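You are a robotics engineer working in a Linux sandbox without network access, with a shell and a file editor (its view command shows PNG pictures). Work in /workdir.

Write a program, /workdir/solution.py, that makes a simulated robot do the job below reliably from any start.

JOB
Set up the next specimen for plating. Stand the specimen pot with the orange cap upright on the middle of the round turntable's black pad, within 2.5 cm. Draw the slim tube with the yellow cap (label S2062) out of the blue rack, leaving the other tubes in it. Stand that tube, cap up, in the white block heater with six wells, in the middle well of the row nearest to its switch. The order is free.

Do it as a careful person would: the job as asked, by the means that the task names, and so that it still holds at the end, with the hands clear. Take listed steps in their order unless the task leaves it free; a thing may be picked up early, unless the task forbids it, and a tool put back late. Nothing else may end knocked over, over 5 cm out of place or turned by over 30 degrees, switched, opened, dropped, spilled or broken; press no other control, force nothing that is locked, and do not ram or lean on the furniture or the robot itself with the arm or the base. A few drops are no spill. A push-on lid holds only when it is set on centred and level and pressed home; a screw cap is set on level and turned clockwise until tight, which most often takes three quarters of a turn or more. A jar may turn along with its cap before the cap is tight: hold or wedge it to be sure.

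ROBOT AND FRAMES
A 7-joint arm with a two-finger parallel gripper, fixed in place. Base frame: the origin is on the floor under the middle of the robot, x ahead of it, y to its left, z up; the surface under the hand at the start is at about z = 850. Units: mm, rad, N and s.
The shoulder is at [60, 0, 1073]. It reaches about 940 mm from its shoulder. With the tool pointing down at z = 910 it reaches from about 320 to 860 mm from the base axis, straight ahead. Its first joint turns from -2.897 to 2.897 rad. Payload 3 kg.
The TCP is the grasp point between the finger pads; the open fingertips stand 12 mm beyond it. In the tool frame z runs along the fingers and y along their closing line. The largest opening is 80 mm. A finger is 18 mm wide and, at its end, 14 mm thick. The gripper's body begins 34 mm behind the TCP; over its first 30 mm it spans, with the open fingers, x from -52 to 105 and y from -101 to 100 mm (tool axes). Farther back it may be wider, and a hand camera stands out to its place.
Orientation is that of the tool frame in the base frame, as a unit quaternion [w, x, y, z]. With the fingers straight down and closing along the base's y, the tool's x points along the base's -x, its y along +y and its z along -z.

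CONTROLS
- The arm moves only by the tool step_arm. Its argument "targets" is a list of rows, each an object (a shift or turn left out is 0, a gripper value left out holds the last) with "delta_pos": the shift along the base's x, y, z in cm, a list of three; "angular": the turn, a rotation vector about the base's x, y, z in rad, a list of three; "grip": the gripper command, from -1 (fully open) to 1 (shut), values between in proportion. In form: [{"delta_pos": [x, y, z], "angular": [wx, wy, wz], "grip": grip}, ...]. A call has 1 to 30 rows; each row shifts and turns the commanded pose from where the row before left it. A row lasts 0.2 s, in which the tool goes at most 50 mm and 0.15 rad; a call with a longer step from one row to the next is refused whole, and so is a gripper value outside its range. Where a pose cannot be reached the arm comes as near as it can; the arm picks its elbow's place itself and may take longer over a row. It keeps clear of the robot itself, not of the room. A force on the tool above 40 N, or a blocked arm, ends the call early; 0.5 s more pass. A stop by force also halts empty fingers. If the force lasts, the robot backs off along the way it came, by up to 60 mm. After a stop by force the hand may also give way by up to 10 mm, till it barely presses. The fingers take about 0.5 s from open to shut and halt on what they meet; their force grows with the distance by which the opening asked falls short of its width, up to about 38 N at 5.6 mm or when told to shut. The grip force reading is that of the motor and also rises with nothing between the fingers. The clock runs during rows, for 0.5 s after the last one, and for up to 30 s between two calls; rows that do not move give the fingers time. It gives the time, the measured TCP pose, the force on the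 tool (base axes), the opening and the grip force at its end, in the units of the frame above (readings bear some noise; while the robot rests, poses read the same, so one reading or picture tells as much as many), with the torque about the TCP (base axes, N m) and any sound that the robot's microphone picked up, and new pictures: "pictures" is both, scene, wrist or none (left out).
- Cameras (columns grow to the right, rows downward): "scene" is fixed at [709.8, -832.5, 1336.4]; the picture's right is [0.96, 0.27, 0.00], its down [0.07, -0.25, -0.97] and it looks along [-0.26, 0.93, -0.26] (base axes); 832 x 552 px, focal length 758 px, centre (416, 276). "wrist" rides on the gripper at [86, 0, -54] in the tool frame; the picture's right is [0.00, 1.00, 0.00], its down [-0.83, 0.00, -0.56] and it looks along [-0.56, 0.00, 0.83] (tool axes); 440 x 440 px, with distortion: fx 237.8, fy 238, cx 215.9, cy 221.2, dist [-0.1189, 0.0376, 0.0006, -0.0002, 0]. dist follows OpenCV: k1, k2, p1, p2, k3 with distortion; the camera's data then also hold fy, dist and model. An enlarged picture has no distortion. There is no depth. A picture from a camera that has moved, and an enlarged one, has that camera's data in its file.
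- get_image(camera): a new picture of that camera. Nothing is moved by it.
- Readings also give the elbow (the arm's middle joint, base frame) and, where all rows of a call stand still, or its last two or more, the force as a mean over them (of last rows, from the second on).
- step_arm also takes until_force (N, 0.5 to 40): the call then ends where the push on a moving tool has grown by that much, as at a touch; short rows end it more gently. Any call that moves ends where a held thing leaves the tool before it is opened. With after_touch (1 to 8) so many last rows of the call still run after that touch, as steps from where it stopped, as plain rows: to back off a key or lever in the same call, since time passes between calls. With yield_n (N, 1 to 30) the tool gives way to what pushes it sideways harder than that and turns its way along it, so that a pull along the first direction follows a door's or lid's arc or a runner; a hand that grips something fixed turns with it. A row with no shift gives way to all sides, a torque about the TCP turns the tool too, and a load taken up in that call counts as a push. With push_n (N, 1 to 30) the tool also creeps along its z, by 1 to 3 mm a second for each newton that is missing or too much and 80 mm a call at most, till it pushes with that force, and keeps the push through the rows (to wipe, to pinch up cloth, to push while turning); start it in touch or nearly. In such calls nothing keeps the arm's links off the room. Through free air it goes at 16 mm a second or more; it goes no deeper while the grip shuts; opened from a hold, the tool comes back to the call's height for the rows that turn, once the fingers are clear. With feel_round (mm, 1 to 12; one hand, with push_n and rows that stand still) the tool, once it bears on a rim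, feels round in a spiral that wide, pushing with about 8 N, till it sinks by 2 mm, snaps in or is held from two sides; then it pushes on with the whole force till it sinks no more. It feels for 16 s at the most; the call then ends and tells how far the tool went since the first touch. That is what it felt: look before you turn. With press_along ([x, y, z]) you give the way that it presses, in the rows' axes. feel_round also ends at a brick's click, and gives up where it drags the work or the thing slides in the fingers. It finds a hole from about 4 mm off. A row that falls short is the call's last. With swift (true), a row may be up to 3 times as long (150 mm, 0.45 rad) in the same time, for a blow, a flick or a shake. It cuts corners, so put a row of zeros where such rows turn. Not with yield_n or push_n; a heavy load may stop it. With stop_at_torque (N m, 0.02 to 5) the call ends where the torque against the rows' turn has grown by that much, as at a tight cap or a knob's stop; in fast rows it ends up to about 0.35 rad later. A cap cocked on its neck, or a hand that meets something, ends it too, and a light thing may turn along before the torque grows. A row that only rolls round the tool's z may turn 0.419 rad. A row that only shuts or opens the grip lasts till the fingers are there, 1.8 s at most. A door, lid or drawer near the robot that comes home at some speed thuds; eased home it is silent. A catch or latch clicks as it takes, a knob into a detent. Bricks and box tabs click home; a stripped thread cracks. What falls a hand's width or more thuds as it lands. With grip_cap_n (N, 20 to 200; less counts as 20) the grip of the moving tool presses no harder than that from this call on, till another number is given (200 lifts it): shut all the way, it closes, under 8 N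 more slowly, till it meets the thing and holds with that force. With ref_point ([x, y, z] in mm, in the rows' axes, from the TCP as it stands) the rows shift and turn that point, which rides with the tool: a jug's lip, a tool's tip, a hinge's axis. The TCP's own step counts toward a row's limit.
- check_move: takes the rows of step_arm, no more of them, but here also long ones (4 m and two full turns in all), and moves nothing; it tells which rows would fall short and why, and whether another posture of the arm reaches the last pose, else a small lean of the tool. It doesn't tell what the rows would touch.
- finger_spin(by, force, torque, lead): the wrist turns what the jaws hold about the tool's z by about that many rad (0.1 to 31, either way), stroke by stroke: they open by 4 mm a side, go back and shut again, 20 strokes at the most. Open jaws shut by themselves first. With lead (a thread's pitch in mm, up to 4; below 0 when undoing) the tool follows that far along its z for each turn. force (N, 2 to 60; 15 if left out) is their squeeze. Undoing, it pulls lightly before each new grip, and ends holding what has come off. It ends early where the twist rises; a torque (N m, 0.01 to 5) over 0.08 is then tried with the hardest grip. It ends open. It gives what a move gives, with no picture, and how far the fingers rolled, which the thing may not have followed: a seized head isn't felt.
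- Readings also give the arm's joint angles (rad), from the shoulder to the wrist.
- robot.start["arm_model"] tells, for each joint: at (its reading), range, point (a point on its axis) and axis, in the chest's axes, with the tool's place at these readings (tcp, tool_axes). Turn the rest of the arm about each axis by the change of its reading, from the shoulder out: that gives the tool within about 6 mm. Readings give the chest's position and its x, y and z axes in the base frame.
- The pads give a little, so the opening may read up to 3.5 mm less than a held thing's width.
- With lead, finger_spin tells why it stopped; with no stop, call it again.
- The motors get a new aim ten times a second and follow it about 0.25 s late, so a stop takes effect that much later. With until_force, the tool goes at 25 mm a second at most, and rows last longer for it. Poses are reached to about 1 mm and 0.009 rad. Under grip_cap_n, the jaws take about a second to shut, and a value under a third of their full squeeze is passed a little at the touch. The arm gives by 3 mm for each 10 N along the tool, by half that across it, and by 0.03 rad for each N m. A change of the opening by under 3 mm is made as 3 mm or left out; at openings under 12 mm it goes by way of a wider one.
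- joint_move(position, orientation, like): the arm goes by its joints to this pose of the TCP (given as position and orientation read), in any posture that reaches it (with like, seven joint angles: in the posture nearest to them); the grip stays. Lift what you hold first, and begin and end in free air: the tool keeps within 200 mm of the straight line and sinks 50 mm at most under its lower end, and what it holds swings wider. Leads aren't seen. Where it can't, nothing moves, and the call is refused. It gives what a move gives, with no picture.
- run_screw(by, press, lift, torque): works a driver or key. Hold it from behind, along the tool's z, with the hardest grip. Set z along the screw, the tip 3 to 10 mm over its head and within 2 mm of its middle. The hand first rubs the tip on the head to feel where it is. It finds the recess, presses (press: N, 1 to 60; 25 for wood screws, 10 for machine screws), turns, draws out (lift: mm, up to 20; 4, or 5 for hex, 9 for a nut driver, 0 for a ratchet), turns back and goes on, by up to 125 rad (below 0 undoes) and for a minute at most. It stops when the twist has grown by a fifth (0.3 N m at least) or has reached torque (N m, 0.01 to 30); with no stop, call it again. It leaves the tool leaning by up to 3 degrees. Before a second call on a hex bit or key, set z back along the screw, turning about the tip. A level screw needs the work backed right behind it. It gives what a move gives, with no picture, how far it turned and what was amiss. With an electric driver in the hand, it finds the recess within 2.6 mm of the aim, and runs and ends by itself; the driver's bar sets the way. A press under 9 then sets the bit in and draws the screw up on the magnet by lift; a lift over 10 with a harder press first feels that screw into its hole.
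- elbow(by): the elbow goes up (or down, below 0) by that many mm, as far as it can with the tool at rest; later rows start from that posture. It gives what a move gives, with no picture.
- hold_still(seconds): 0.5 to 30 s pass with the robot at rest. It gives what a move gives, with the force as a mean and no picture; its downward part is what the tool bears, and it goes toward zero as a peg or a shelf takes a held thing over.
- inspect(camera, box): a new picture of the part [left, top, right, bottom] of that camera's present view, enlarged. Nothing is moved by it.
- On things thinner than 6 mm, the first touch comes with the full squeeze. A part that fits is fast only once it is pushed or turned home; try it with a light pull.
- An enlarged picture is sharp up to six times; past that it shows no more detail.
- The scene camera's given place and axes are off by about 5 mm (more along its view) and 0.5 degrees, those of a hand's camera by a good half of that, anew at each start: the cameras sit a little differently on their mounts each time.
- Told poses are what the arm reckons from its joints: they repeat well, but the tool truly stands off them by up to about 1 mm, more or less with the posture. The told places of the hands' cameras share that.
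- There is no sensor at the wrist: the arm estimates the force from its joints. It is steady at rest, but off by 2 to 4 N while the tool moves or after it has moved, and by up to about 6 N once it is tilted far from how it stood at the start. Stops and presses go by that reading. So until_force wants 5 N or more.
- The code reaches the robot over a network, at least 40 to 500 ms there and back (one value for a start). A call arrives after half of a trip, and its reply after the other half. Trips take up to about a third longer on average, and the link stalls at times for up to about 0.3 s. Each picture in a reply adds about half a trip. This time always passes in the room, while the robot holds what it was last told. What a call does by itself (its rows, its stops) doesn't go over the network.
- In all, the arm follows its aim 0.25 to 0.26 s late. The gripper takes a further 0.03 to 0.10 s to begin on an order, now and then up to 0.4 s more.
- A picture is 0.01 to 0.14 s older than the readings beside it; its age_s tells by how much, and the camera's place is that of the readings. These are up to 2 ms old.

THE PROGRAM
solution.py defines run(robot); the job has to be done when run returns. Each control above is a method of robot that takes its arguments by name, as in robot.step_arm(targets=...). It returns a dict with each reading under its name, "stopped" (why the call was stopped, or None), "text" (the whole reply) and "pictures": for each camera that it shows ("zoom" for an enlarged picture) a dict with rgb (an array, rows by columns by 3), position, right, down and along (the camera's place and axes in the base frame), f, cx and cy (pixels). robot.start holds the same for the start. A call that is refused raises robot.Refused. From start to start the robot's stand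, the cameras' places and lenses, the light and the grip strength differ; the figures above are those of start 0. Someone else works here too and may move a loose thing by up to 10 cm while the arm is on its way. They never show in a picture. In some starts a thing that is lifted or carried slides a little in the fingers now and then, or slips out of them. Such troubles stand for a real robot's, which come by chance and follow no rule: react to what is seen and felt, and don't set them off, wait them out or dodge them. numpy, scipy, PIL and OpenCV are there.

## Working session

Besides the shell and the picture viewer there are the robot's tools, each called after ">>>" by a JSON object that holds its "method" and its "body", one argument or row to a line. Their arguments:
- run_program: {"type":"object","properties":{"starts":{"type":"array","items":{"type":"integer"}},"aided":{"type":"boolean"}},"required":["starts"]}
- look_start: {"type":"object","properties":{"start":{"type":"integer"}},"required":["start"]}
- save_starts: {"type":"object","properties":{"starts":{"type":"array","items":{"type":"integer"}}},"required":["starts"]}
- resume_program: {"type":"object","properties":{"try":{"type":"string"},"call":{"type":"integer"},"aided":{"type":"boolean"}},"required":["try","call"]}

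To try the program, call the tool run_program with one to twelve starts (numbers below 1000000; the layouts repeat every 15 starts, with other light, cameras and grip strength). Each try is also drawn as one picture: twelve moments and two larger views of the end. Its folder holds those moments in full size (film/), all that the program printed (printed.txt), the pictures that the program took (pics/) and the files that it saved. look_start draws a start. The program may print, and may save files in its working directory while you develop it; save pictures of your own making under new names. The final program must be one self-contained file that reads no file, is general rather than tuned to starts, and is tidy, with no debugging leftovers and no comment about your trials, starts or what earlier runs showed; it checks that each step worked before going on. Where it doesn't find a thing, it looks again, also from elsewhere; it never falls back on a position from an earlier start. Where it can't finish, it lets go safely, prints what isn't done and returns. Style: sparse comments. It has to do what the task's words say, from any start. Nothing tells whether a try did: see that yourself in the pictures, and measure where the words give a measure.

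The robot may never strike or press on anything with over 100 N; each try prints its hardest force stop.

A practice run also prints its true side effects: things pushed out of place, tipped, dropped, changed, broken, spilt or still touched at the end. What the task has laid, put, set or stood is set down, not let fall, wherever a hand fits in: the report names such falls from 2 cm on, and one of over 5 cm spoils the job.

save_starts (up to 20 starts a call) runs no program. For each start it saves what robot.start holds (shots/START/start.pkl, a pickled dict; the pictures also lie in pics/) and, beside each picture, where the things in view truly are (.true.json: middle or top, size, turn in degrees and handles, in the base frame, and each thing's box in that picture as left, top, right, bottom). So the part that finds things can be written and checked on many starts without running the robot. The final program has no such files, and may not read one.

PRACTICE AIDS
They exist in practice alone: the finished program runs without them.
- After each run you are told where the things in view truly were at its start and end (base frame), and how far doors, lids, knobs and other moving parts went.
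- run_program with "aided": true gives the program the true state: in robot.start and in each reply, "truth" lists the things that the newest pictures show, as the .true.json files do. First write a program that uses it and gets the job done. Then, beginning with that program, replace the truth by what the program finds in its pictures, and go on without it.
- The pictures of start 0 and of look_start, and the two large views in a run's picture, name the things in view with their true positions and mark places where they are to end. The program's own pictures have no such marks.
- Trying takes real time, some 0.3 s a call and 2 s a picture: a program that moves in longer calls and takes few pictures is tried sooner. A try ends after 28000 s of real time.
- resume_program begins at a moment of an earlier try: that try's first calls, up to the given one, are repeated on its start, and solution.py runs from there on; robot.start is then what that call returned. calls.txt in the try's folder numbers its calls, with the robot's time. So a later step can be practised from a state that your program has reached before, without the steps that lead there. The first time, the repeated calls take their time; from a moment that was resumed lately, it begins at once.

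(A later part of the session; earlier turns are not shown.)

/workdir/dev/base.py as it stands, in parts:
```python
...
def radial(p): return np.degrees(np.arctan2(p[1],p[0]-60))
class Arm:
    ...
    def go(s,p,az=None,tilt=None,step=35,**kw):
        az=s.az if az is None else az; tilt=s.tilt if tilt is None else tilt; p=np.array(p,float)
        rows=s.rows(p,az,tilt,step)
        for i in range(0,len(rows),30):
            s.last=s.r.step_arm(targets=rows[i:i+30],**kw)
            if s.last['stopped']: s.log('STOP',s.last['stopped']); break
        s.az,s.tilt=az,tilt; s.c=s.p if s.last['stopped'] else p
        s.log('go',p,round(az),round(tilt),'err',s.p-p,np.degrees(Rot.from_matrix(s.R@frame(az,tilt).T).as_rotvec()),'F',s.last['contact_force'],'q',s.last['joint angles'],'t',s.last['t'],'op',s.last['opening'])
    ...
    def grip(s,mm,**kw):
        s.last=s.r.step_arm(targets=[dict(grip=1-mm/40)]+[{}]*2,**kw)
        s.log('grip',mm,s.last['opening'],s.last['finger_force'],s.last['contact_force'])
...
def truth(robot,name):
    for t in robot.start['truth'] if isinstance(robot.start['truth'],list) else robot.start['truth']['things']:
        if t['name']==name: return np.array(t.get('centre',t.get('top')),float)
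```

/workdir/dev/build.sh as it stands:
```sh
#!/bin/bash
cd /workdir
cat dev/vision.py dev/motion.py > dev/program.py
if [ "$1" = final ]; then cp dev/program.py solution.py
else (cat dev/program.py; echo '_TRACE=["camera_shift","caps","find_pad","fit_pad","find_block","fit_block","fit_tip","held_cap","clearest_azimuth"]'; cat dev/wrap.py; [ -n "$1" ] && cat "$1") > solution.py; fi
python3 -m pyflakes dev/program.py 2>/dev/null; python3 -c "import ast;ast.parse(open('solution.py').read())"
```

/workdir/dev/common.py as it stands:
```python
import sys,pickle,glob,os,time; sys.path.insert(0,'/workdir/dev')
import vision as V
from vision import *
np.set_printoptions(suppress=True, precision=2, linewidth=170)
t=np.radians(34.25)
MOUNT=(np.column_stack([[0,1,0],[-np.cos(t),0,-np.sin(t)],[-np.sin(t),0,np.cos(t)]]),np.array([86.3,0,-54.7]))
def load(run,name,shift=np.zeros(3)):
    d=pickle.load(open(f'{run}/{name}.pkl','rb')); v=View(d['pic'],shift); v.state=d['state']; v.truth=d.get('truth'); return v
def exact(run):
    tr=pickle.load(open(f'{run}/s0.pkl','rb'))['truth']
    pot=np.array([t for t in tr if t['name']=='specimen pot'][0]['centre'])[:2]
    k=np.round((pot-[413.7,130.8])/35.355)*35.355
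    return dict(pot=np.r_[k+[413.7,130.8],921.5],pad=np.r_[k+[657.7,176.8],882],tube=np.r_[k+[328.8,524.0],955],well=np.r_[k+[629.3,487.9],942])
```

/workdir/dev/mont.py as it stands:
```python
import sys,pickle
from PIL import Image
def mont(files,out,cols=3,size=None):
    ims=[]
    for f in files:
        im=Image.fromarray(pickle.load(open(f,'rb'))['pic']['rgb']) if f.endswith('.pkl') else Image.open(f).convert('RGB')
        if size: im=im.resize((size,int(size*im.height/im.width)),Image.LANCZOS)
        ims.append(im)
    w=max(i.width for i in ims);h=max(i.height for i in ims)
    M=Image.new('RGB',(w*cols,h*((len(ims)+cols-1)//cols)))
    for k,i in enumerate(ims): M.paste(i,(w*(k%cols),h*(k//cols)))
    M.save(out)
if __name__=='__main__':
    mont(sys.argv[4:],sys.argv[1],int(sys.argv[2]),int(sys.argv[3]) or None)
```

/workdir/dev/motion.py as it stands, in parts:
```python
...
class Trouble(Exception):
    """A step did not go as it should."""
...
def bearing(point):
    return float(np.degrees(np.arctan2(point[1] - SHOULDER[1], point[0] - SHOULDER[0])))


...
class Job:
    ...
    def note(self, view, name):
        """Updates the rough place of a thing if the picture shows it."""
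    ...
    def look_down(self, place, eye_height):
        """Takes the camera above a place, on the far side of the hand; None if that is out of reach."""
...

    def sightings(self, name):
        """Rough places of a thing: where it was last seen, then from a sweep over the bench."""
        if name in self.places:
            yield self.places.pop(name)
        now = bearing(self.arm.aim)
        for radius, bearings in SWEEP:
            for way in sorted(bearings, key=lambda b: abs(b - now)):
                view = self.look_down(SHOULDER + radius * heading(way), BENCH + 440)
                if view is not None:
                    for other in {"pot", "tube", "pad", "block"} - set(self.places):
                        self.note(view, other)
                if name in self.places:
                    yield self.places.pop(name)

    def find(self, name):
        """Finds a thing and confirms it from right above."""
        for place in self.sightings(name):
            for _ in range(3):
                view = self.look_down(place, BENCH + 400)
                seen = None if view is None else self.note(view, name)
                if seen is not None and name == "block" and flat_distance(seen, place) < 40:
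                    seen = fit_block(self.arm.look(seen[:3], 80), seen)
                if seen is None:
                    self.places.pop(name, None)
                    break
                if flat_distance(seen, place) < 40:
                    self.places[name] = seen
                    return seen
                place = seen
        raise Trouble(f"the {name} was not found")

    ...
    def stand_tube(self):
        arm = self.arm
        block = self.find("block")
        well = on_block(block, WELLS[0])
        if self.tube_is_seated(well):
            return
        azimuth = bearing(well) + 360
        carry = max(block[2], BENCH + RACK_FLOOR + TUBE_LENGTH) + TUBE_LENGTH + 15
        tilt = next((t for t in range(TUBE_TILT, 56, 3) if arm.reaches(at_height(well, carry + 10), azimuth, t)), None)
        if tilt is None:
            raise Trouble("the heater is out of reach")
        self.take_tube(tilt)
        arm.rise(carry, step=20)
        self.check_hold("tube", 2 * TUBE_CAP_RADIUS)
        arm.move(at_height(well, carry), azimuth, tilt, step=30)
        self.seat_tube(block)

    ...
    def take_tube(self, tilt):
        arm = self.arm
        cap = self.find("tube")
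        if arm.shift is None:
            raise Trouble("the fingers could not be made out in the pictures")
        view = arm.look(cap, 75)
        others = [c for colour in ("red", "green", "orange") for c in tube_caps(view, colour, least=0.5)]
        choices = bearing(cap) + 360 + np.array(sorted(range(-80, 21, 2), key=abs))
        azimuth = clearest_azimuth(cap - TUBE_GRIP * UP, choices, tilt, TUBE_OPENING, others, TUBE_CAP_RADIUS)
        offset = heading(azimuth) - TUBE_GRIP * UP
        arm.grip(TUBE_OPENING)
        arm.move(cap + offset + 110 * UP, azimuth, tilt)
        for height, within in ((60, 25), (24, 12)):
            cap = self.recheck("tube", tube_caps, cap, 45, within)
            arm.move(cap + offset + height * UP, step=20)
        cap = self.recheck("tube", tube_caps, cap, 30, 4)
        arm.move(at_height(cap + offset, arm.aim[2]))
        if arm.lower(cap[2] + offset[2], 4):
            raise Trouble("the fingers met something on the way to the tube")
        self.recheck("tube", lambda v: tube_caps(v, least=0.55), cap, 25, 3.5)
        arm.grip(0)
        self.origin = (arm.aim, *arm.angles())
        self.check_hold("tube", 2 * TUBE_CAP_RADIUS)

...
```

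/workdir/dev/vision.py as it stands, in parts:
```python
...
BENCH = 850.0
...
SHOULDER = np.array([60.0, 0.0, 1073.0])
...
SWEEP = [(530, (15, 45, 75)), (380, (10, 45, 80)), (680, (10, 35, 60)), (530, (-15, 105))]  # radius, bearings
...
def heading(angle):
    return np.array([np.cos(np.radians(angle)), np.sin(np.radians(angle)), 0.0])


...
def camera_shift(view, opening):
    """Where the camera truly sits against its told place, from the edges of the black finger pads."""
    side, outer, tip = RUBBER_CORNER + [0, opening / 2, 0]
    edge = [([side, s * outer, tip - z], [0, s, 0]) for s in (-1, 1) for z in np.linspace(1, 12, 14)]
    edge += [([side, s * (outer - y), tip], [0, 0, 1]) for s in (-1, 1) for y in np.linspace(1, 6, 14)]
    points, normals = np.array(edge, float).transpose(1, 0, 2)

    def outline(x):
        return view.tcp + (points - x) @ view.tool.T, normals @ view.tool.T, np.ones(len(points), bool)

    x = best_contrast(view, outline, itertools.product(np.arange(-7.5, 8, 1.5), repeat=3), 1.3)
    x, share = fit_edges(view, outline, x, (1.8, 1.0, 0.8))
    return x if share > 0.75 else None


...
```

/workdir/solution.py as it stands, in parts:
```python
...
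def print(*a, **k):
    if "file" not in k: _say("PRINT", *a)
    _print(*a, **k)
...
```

>>> {"method": "run_program", "body": {
  "starts": [100,101,1,6],
  "aided": true
}}

```text
start 100: the program ran to its end; ended at 149 s after 73 calls; force stops 0; side effects: sample/cap is still touched; picture: runs/010_start100/film.png
truly, at the start (base frame, mm): specimen pot middle [449.0, 166.0, 884.0], turned 135.0 degrees; turntable's pad top [693.0, 212.0, 882.0], turned 135.0 degrees; sample tube middle [364.0, 559.0, 903.0], turned -32.0 degrees; block heater's middle front well top [665.0, 523.0, 900.0], turned 135.0 degrees; tube cap middle [364.0, 508.0, 948.0], turned -54.0 degrees; tube cap middle [339.0, 534.0, 948.0], turned -65.0 degrees; tube cap middle [415.0, 508.0, 948.0], turned -21.0 degrees; tube cap middle [364.0, 559.0, 948.0], turned -32.0 degrees; sample tube middle [364.0, 508.0, 903.0], turned -54.0 degrees; tube cap middle [339.0, 585.0, 948.0], turned -43.0 degrees; sample tube middle [339.0, 534.0, 903.0], turned -65.0 degrees; sample tube middle [415.0, 508.0, 903.0], turned -21.0 degrees; pot cap middle [449.0, 166.0, 915.0], turned 135.0 degrees; blue tube rack middle [364.0, 534.0, 875.0], turned -45.0 degrees; sample tube middle [339.0, 585.0, 903.0], turned -43.0 degrees; petri dish lid middle [509.0, 389.0, 861.0], turned -20.0 degrees
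truly, at the end (base frame, mm): specimen pot middle [449.0, 166.0, 884.0], turned 135.0 degrees; sample tube middle [364.0, 559.0, 903.0], turned -32.0 degrees; tube cap middle [364.0, 560.0, 948.0], turned -32.0 degrees; tube cap middle [339.0, 585.0, 948.0], turned -43.0 degrees; tube cap middle [339.0, 534.0, 948.0], turned -65.0 degrees; tube cap middle [364.0, 508.0, 948.0], turned -54.0 degrees; sample tube middle [339.0, 585.0, 903.0], turned -43.0 degrees; sample tube middle [339.0, 534.0, 903.0], turned -65.0 degrees; tube cap middle [415.0, 508.0, 948.0], turned -21.0 degrees; sample tube middle [364.0, 508.0, 903.0], turned -54.0 degrees; blue tube rack middle [364.0, 534.0, 875.0], turned -45.0 degrees; sample tube middle [415.0, 508.0, 903.0], turned -21.0 degrees; vortex mixer switch middle [457.0, 643.0, 901.0], turned to 0.0 degrees (shut 0.0, open 90.0); white tube rack middle [230.0, 668.0, 875.0], turned -45.0 degrees; vortex mixer middle [499.0, 668.0, 888.0], turned -45.0 degrees; mixer cup middle [520.0, 689.0, 938.0], slid to -0.0 (shut 0.0, open 4.0)
truly, parts that move: block heater switch turns from 0 (shut) to 90 (open) degrees: 0 at the start, 0 to 0 on the way, 0 at the end; vortex mixer switch turns from 0 (shut) to 90 (open) degrees: 0 at the start, 0 to 0 on the way, 0 at the end; mixer cup slides from 0 (shut) to 4 (open) mm: -0 at the start, -0 to -0 on the way, -0 at the end
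[]

start 101: the program crashed; ended at 14 s after 6 calls; force stops 0; side effects: none; picture: runs/010_start101/film.png
truly, at the start (base frame, mm): specimen pot middle [449.0, 237.0, 884.0], turned 135.0 degrees; turntable's pad top [693.0, 283.0, 882.0], turned 135.0 degrees; sample tube middle [364.0, 630.0, 903.0], turned -32.0 degrees; block heater's middle front well top [665.0, 594.0, 900.0], turned 135.0 degrees; tube cap middle [339.0, 605.0, 948.0], turned -65.0 degrees; tube cap middle [364.0, 579.0, 948.0], turned -54.0 degrees; tube cap middle [364.0, 630.0, 948.0], turned -32.0 degrees; sample tube middle [339.0, 605.0, 903.0], turned -65.0 degrees; tube cap middle [339.0, 655.0, 948.0], turned -43.0 degrees; sample tube middle [364.0, 579.0, 903.0], turned -54.0 degrees; tube cap middle [415.0, 579.0, 948.0], turned -21.0 degrees; sample tube middle [339.0, 655.0, 903.0], turned -43.0 degrees; blue tube rack middle [364.0, 605.0, 875.0], turned -45.0 degrees; sample tube middle [415.0, 579.0, 903.0], turned -21.0 degrees; pot cap middle [449.0, 237.0, 915.0], turned 135.0 degrees; white tube rack middle [230.0, 739.0, 875.0], turned -45.0 degrees
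truly, at the end (base frame, mm): specimen pot middle [449.0, 237.0, 884.0], turned 135.0 degrees; turntable's pad top [693.0, 283.0, 882.0], turned 135.0 degrees; sample tube middle [364.0, 630.0, 903.0], turned -32.0 degrees; block heater's middle front well top [665.0, 594.0, 900.0], turned 135.0 degrees; tube cap middle [339.0, 605.0, 948.0], turned -65.0 degrees; tube cap middle [364.0, 579.0, 948.0], turned -54.0 degrees; tube cap middle [364.0, 630.0, 948.0], turned -32.0 degrees; tube cap middle [339.0, 655.0, 948.0], turned -43.0 degrees; tube cap middle [415.0, 579.0, 948.0], turned -21.0 degrees; sample tube middle [339.0, 605.0, 903.0], turned -65.0 degrees; sample tube middle [364.0, 579.0, 903.0], turned -54.0 degrees; sample tube middle [339.0, 655.0, 903.0], turned -43.0 degrees; sample tube middle [415.0, 579.0, 903.0], turned -21.0 degrees; blue tube rack middle [364.0, 605.0, 875.0], turned -45.0 degrees; vortex mixer switch middle [457.0, 714.0, 901.0], turned to 0.0 degrees (shut 0.0, open 90.0); mixer cup middle [520.0, 760.0, 938.0], slid to -0.0 (shut 0.0, open 4.0)
truly, parts that move: vortex mixer switch turns from 0 (shut) to 90 (open) degrees: 0 at the start, 0 to 0 on the way, 0 at the end; mixer cup slides from 0 (shut) to 4 (open) mm: -0 at the start, -0 to -0 on the way, -0 at the end
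Traceback (most recent call last):
  File "solution.py", line 820, in run
    job.take_tube(36); o=arm.aim.copy(); az=arm.angles()[0]
    ~~~~~~~~~~~~~^^^^
  File "solution.py", line 616, in take_tube
    raise Trouble("the fingers could not be made out in the pictures")
<run_path>.Trouble: the fingers could not be made out in the pictures

start 1: the program ran to its end; ended at 127 s after 76 calls; force stops 0; side effects: sample/cap is still touched; picture: runs/010_start1/film.png
truly, at the start (base frame, mm): specimen pot middle [484.0, 272.0, 884.0], turned 135.0 degrees; turntable's pad top [728.0, 318.0, 882.0], turned 135.0 degrees; sample tube middle [400.0, 665.0, 903.0], turned -32.0 degrees; block heater's middle front well top [700.0, 629.0, 900.0], turned 135.0 degrees; pot cap middle [590.0, 166.0, 915.0], turned 135.0 degrees; pot cap middle [484.0, 272.0, 915.0], turned 135.0 degrees; specimen pot middle [590.0, 166.0, 884.0], turned 135.0 degrees; wire loop middle [820.0, 215.0, 960.0], turned 135.0 degrees; wire loop middle [851.0, 183.0, 960.0], turned 135.0 degrees
truly, at the end (base frame, mm): specimen pot middle [484.0, 272.0, 884.0], turned 135.0 degrees; turntable's pad top [728.0, 318.0, 882.0], turned 135.0 degrees; sample tube middle [400.0, 665.0, 903.0], turned -31.0 degrees; tube cap middle [400.0, 664.0, 948.0], turned -31.0 degrees; tube cap middle [374.0, 640.0, 948.0], turned -65.0 degrees; tube cap middle [374.0, 691.0, 948.0], turned -43.0 degrees; tube cap middle [400.0, 615.0, 948.0], turned -54.0 degrees; sample tube middle [374.0, 640.0, 903.0], turned -65.0 degrees; sample tube middle [374.0, 691.0, 903.0], turned -43.0 degrees; tube cap middle [450.0, 614.0, 948.0], turned -21.0 degrees; sample tube middle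 [400.0, 615.0, 903.0], turned -54.0 degrees; blue tube rack middle [400.0, 640.0, 875.0], turned -45.0 degrees; sample tube middle [450.0, 614.0, 903.0], turned -21.0 degrees; vortex mixer switch middle [492.0, 750.0, 901.0], turned to 0.0 degrees (shut 0.0, open 90.0); white tube rack middle [265.0, 774.0, 875.0], turned -45.0 degrees; vortex mixer middle [534.0, 774.0, 888.0], turned -45.0 degrees
truly, parts that move: turntable disc turns from 0 (shut) to 360 (open) degrees: 0 at the start, 0 to 0 on the way, 0 at the end; vortex mixer switch turns from 0 (shut) to 90 (open) degrees: 0 at the start, 0 to 0 on the way, 0 at the end; mixer cup slides from 0 (shut) to 4 (open) mm: -0 at the start, -0 to -0 on the way, -0 at the end; block heater switch turns from 0 (shut) to 90 (open) degrees: 0 at the start, 0 to 0 on the way, 0 at the end
[]

start 6: the program ran to its end; ended at 122 s after 73 calls; force stops 0; side effects: sample/cap is still touched; picture: runs/010_start6/film.png
truly, at the start (base frame, mm): specimen pot middle [484.0, 131.0, 884.0], turned 135.0 degrees; turntable's pad top [728.0, 177.0, 882.0], turned 135.0 degrees; sample tube middle [400.0, 524.0, 903.0], turned -32.0 degrees; block heater's middle front well top [700.0, 488.0, 900.0], turned 135.0 degrees; tube cap middle [400.0, 473.0, 948.0], turned -54.0 degrees; tube cap middle [450.0, 473.0, 948.0], turned -21.0 degrees; pot cap middle [484.0, 131.0, 915.0], turned 135.0 degrees; tube cap middle [374.0, 499.0, 948.0], turned -65.0 degrees; tube cap middle [400.0, 524.0, 948.0], turned -32.0 degrees; sample tube middle [400.0, 473.0, 903.0], turned -54.0 degrees; sample tube middle [450.0, 473.0, 903.0], turned -21.0 degrees; petri dish lid middle [544.0, 354.0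, 861.0], turned -20.0 degrees; tube cap middle [374.0, 549.0, 948.0], turned -43.0 degrees; sample tube middle [374.0, 499.0, 903.0], turned -65.0 degrees; chocolate agar dish middle [544.0, 354.0, 857.0], turned -20.0 degrees; blue tube rack middle [400.0, 499.0, 875.0], turned -45.0 degrees
truly, at the end (base frame, mm): specimen pot middle [484.0, 131.0, 884.0], turned 135.0 degrees; turntable's pad top [728.0, 177.0, 882.0], turned 135.0 degrees; sample tube middle [399.0, 525.0, 903.0], turned -31.0 degrees; tube cap middle [399.0, 524.0, 948.0], turned -31.0 degrees; tube cap middle [374.0, 499.0, 948.0], turned -65.0 degrees; tube cap middle [374.0, 550.0, 948.0], turned -43.0 degrees; tube cap middle [399.0, 473.0, 948.0], turned -54.0 degrees; sample tube middle [374.0, 499.0, 903.0], turned -65.0 degrees; sample tube middle [374.0, 550.0, 903.0], turned -43.0 degrees; tube cap middle [450.0, 473.0, 948.0], turned -21.0 degrees; sample tube middle [399.0, 473.0, 903.0], turned -54.0 degrees; blue tube rack middle [399.0, 499.0, 875.0], turned -45.0 degrees; sample tube middle [450.0, 473.0, 903.0], turned -21.0 degrees; vortex mixer switch middle [492.0, 608.0, 901.0], turned to 0.0 degrees (shut 0.0, open 90.0); white tube rack middle [265.0, 633.0, 875.0], turned -45.0 degrees; vortex mixer middle [534.0, 633.0, 888.0], turned -45.0 degrees
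truly, parts that move: vortex mixer switch turns from 0 (shut) to 90 (open) degrees: 0 at the start, 0 to 0 on the way, 0 at the end; mixer cup slides from 0 (shut) to 4 (open) mm: -0 at the start, -0 to -0 on the way, -0 at the end; block heater switch turns from 0 (shut) to 90 (open) degrees: 0 at the start, 0 to 0 on the way, 0 at the end
[]
```

```bash
cd /workdir; cat > dev/e7.py <<'E'
def now(a,name):
    r=a.r.hold_still(seconds=0.5)
    ts=[t for t in r['truth'] if t['name']==name]
    t=min(ts,key=lambda t:np.linalg.norm(np.array(t['centre'])-a.p)); return np.array(t['centre']),t['tilt']
def run(robot):
    a=Arm(robot)
    pot=truth(robot,'specimen pot'); home=pot.copy()
    a.go([pot[0],pot[1],1050],180+radial(pot),0); a.grip(64); out=[]
    for k in range(8):
        pot,t=now(a,'specimen pot')
        if pot[2]>890 or t>10: print('lost',pot,t); break
        a.go([pot[0],pot[1],960]); a.go([pot[0],pot[1],893],step=20); a.grip(0); o=[]
        for p in ([0,0,985],[240,40,985],[0,0,985]):
            a.go([home[0]+p[0],home[1]+p[1],p[2]],step=30); p1,t=now(a,'specimen pot'); o.append(int(round(a.p[2]-p1[2]-9)))
        out.append(o)
        a.go([home[0],home[1],910]); a.go([home[0],home[1],885],step=3,until_force=6)
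        a.grip(40); a.go([a.c[0],a.c[1],892],step=3,until_force=6); a.grip(64); a.go([a.c[0],a.c[1],960])
    print(out)
E
cat dev/base.py dev/e7.py > solution.py;  python3 dev/mont.py v/a.png 2 0 runs/010_start101/v001.pkl runs/010_start101/v003.pkl
```

```text
(no output)
```

>>> {"method": "run_program", "body": {
  "starts": [100,101,104],
  "aided": true
}}

```text
start 100: the program ran to its end; ended at 229 s after 130 calls; force stops 0; side effects: none; picture: runs/011_start100/film.png
truly, at the start (base frame, mm): specimen pot middle [449.0, 166.0, 884.0], turned 135.0 degrees; turntable's pad top [693.0, 212.0, 882.0], turned 135.0 degrees; sample tube middle [364.0, 559.0, 903.0], turned -32.0 degrees; block heater's middle front well top [665.0, 523.0, 900.0], turned 135.0 degrees; tube cap middle [364.0, 508.0, 948.0], turned -54.0 degrees; tube cap middle [339.0, 534.0, 948.0], turned -65.0 degrees; tube cap middle [415.0, 508.0, 948.0], turned -21.0 degrees; tube cap middle [364.0, 559.0, 948.0], turned -32.0 degrees; sample tube middle [364.0, 508.0, 903.0], turned -54.0 degrees; tube cap middle [339.0, 585.0, 948.0], turned -43.0 degrees; sample tube middle [339.0, 534.0, 903.0], turned -65.0 degrees; sample tube middle [415.0, 508.0, 903.0], turned -21.0 degrees; pot cap middle [449.0, 166.0, 915.0], turned 135.0 degrees; blue tube rack middle [364.0, 534.0, 875.0], turned -45.0 degrees; sample tube middle [339.0, 585.0, 903.0], turned -43.0 degrees; petri dish lid middle [509.0, 389.0, 861.0], turned -20.0 degrees
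truly, at the end (base frame, mm): specimen pot middle [449.0, 166.0, 884.0], turned 131.0 degrees; turntable's pad top [693.0, 212.0, 882.0], turned 135.0 degrees; sample tube middle [364.0, 559.0, 903.0], turned -32.0 degrees; pot cap middle [449.0, 166.0, 915.0], turned 131.0 degrees; pot cap middle [555.0, 60.0, 915.0], turned 135.0 degrees; specimen pot middle [555.0, 60.0, 884.0], turned 135.0 degrees; petri dish lid middle [594.0, 311.0, 861.0], turned -45.0 degrees; blood agar dish middle [594.0, 311.0, 857.0], turned -45.0 degrees; petri dish lid middle [509.0, 389.0, 861.0], turned -20.0 degrees; chocolate agar dish middle [509.0, 389.0, 857.0], turned -20.0 degrees; turntable disc middle [693.0, 212.0, 877.0], turned to 0.0 degrees (shut 0.0, open 360.0); plate turntable middle [693.0, 212.0, 860.0], turned -45.0 degrees; wire loop middle [784.0, 108.0, 960.0], turned 135.0 degrees; tube cap middle [415.0, 508.0, 948.0], turned -21.0 degrees; sample tube middle [415.0, 508.0, 903.0], turned -21.0 degrees; tube cap middle [364.0, 508.0, 948.0], turned -54.0 degrees
truly, parts that move: turntable disc turns from 0 (shut) to 360 (open) degrees: 0 at the start, 0 to 0 on the way, 0 at the end; steriliser switch turns from 0 (shut) to 90 (open) degrees: 0 at the start, 0 to 0 on the way, 0 at the end
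[[10, 10, 10], [1, 1, 0], [-1, 1, 0], [-1, 0, -1], [0, 1, 0], [0, 1, 0], [-1, 0, -1], [-1, 0, 0]]

start 101: the program ran to its end; ended at 213 s after 130 calls; force stops 0; side effects: none; picture: runs/011_start101/film.png
truly, at the start (base frame, mm): specimen pot middle [449.0, 237.0, 884.0], turned 135.0 degrees; turntable's pad top [693.0, 283.0, 882.0], turned 135.0 degrees; sample tube middle [364.0, 630.0, 903.0], turned -32.0 degrees; block heater's middle front well top [665.0, 594.0, 900.0], turned 135.0 degrees; tube cap middle [339.0, 605.0, 948.0], turned -65.0 degrees; tube cap middle [364.0, 579.0, 948.0], turned -54.0 degrees; tube cap middle [364.0, 630.0, 948.0], turned -32.0 degrees; sample tube middle [339.0, 605.0, 903.0], turned -65.0 degrees; tube cap middle [339.0, 655.0, 948.0], turned -43.0 degrees; sample tube middle [364.0, 579.0, 903.0], turned -54.0 degrees; tube cap middle [415.0, 579.0, 948.0], turned -21.0 degrees; sample tube middle [339.0, 655.0, 903.0], turned -43.0 degrees; blue tube rack middle [364.0, 605.0, 875.0], turned -45.0 degrees; sample tube middle [415.0, 579.0, 903.0], turned -21.0 degrees; pot cap middle [449.0, 237.0, 915.0], turned 135.0 degrees; white tube rack middle [230.0, 739.0, 875.0], turned -45.0 degrees
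truly, at the end (base frame, mm): specimen pot middle [451.0, 234.0, 884.0], turned 140.0 degrees; turntable's pad top [693.0, 283.0, 882.0], turned 135.0 degrees; sample tube middle [364.0, 630.0, 903.0], turned -32.0 degrees; block heater's middle front well top [665.0, 594.0, 900.0], turned 135.0 degrees; pot cap middle [451.0, 234.0, 915.0], turned 140.0 degrees; pot cap middle [555.0, 131.0, 915.0], turned 135.0 degrees; specimen pot middle [555.0, 131.0, 884.0], turned 135.0 degrees; petri dish lid middle [594.0, 382.0, 861.0], turned -45.0 degrees; blood agar dish middle [594.0, 382.0, 857.0], turned -45.0 degrees; petri dish lid middle [509.0, 460.0, 861.0], turned -20.0 degrees; chocolate agar dish middle [509.0, 460.0, 857.0], turned -20.0 degrees; turntable disc middle [693.0, 283.0, 877.0], turned to 0.0 degrees (shut 0.0, open 360.0); plate turntable middle [693.0, 283.0, 860.0], turned -45.0 degrees; wire loop middle [784.0, 179.0, 960.0], turned 135.0 degrees; tube cap middle [415.0, 579.0, 948.0], turned -21.0 degrees; sample tube middle [415.0, 579.0, 903.0], turned -21.0 degrees
truly, parts that move: turntable disc turns from 0 (shut) to 360 (open) degrees: 0 at the start, 0 to 0 on the way, 0 at the end; steriliser switch turns from 0 (shut) to 90 (open) degrees: 0 at the start, 0 to 0 on the way, 0 at the end
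[[0, 0, 0], [0, 0, 0], [0, 0, 0], [0, -1, 0], [0, 0, -2], [0, -1, 0], [0, 9, 10], [8, 9, 9]]

start 104: the program ran to its end; ended at 193 s after 130 calls; force stops 0; side effects: none; picture: runs/011_start104/film.png
truly, at the start (base frame, mm): specimen pot middle [414.0, 131.0, 884.0], turned 135.0 degrees; turntable's pad top [658.0, 177.0, 882.0], turned 135.0 degrees; sample tube middle [329.0, 524.0, 903.0], turned -32.0 degrees; block heater's middle front well top [629.0, 488.0, 900.0], turned 135.0 degrees; pot cap middle [414.0, 131.0, 915.0], turned 135.0 degrees; pot cap middle [520.0, 25.0, 915.0], turned 135.0 degrees; specimen pot middle [520.0, 25.0, 884.0], turned 135.0 degrees; petri dish lid middle [559.0, 276.0, 861.0], turned -45.0 degrees; blood agar dish middle [559.0, 276.0, 857.0], turned -45.0 degrees; petri dish lid middle [474.0, 354.0, 861.0], turned -20.0 degrees; turntable disc middle [658.0, 177.0, 877.0], turned to 0.0 degrees (shut 0.0, open 360.0); chocolate agar dish middle [474.0, 354.0, 857.0], turned -20.0 degrees; plate turntable middle [658.0, 177.0, 860.0], turned -45.0 degrees; wire loop middle [749.0, 73.0, 960.0], turned 135.0 degrees; tube cap middle [380.0, 473.0, 948.0], turned -21.0 degrees; tube cap middle [329.0, 473.0, 948.0], turned -54.0 degrees
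truly, at the end (base frame, mm): specimen pot middle [415.0, 131.0, 884.0], turned 129.0 degrees; turntable's pad top [658.0, 177.0, 882.0], turned 135.0 degrees; sample tube middle [329.0, 524.0, 903.0], turned -32.0 degrees; block heater's middle front well top [629.0, 488.0, 900.0], turned 135.0 degrees; pot cap middle [415.0, 131.0, 915.0], turned 129.0 degrees; pot cap middle [520.0, 25.0, 915.0], turned 135.0 degrees; specimen pot middle [520.0, 25.0, 884.0], turned 135.0 degrees; petri dish lid middle [559.0, 276.0, 861.0], turned -45.0 degrees; blood agar dish middle [559.0, 276.0, 857.0], turned -45.0 degrees; petri dish lid middle [474.0, 354.0, 861.0], turned -20.0 degrees; chocolate agar dish middle [474.0, 354.0, 857.0], turned -20.0 degrees; turntable disc middle [658.0, 177.0, 877.0], turned to 0.0 degrees (shut 0.0, open 360.0); plate turntable middle [658.0, 177.0, 860.0], turned -45.0 degrees; tube cap middle [380.0, 473.0, 948.0], turned -21.0 degrees; tube cap middle [329.0, 473.0, 948.0], turned -54.0 degrees; steriliser switch middle [732.0, 279.0, 897.0], turned to 0.0 degrees (shut 0.0, open 90.0)
truly, parts that move: turntable disc turns from 0 (shut) to 360 (open) degrees: 0 at the start, 0 to 0 on the way, 0 at the end; steriliser switch turns from 0 (shut) to 90 (open) degrees: 0 at the start, 0 to 0 on the way, 0 at the end
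[[0, 0, 1], [0, 0, -1], [0, 0, 0], [0, 1, -1], [0, 0, 0], [0, 0, -1], [0, 0, -1], [0, 0, 0]]
```

View /workdir/v/a.png

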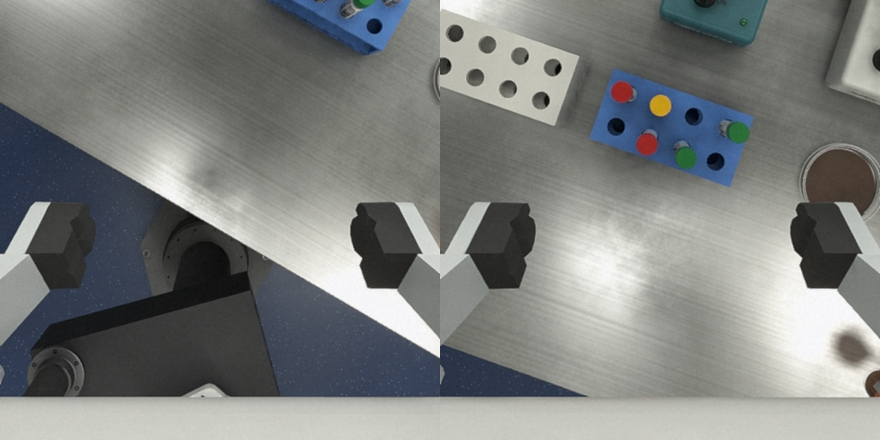

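```bash
cd /workdir; python3 - <<'E'
s=open('dev/vision.py').read()
s=s.replace("return x if share > 0.75 else None","return x if share > 0.68 else None")
open('dev/vision.py','w').write(s)
m=open('dev/motion.py').read()
a=m.index('    def sightings'); b=m.index('    def find(')
m=m[:a]+'''    def sweep(self):
        """Pictures from above, all over the bench."""
        now = bearing(self.arm.aim)
        for radius, bearings in SWEEP:
            for way in sorted(bearings, key=lambda b: abs(b - now)):
                view = self.look_down(SHOULDER + radius * heading(way), BENCH + 440)
                if view is not None:
                    yield view

    def sightings(self, name):
        """Rough places of a thing: where it was last seen, then from a sweep."""
        if name in self.places:
            yield self.places.pop(name)
        for view in self.sweep():
            for missing in {"pot", "tube", "pad", "block"} - set(self.places):
                self.note(view, missing)
            if name in self.places:
                yield self.places.pop(name)

'''+m[b:]
m=m.replace('''        if arm.shift is None:
            raise Trouble("the fingers could not be made out in the pictures")
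''','')
m=m.replace('''        block = self.find("block")
        well =''','''        block = self.find("block")
        if arm.shift is None:
            if all(arm.shift is None for _ in self.sweep()):
                raise Trouble("the fingers could not be made out in the pictures")
            block = self.find("block")
        well =''')
open('dev/motion.py','w').write(m)
E
python3 - <<'E'
import sys; sys.path.insert(0,'/workdir/dev')
from common import *
for r,n in [('010_start101','v001'),('010_start101','v003'),('008_start101','v001'),('008_start101','v003'),('008_start106','v001'),('008_start106','v003'),('008_start108','v001'),('008_start108','v003'),('005_start9','f80')]:
    f=load('/workdir/runs/'+r,n); print(r,n,camera_shift(f,f.state['opening']))
E
dev/build.sh
cat > dev/sum.sh <<'E'
#!/bin/bash
# usage: sum.sh 008
cd /workdir
for d in runs/$1_start*; do echo "${d##*start}: grips $(grep -h "grip 1.00" $d/log.txt | sed 's/.* p=\(\[[^]]*\]\).*op=\([^ ]*\).*/\1/' | tr -d ' ' | tr '\n' ' ') stops $(grep -h STOP $d/log.txt | sed 's/.* p=\[[^,]*,[^,]*, \([^]]*\)\].*/\1/' | tr '\n' ' ') jm=$(grep -c joint_move $d/log.txt) tips=$(grep -c fit_tip $d/log.txt)/$(grep -c 'fit_tip.*None' $d/log.txt) cal=$(grep -c camera_shift $d/log.txt) ref=$(grep -c REFUSED $d/log.txt)"; done
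E
chmod +x dev/sum.sh
```

```text
010_start101 v001 [ 3.62 -0.49  1.1 ]
010_start101 v003 [ 3.44 -0.48  1.41]
008_start101 v001 [ 3.62 -0.49  1.1 ]
008_start101 v003 [ 3.76 -0.44  1.23]
008_start106 v001 [-1.61 -1.04  2.52]
008_start106 v003 [-1.75 -1.01  2.53]
008_start108 v001 [-0.13  0.18  0.4 ]
008_start108 v003 [-0.57  0.2   0.71]
005_start9 f80 [ 2.78 -1.04 -0.85]
```

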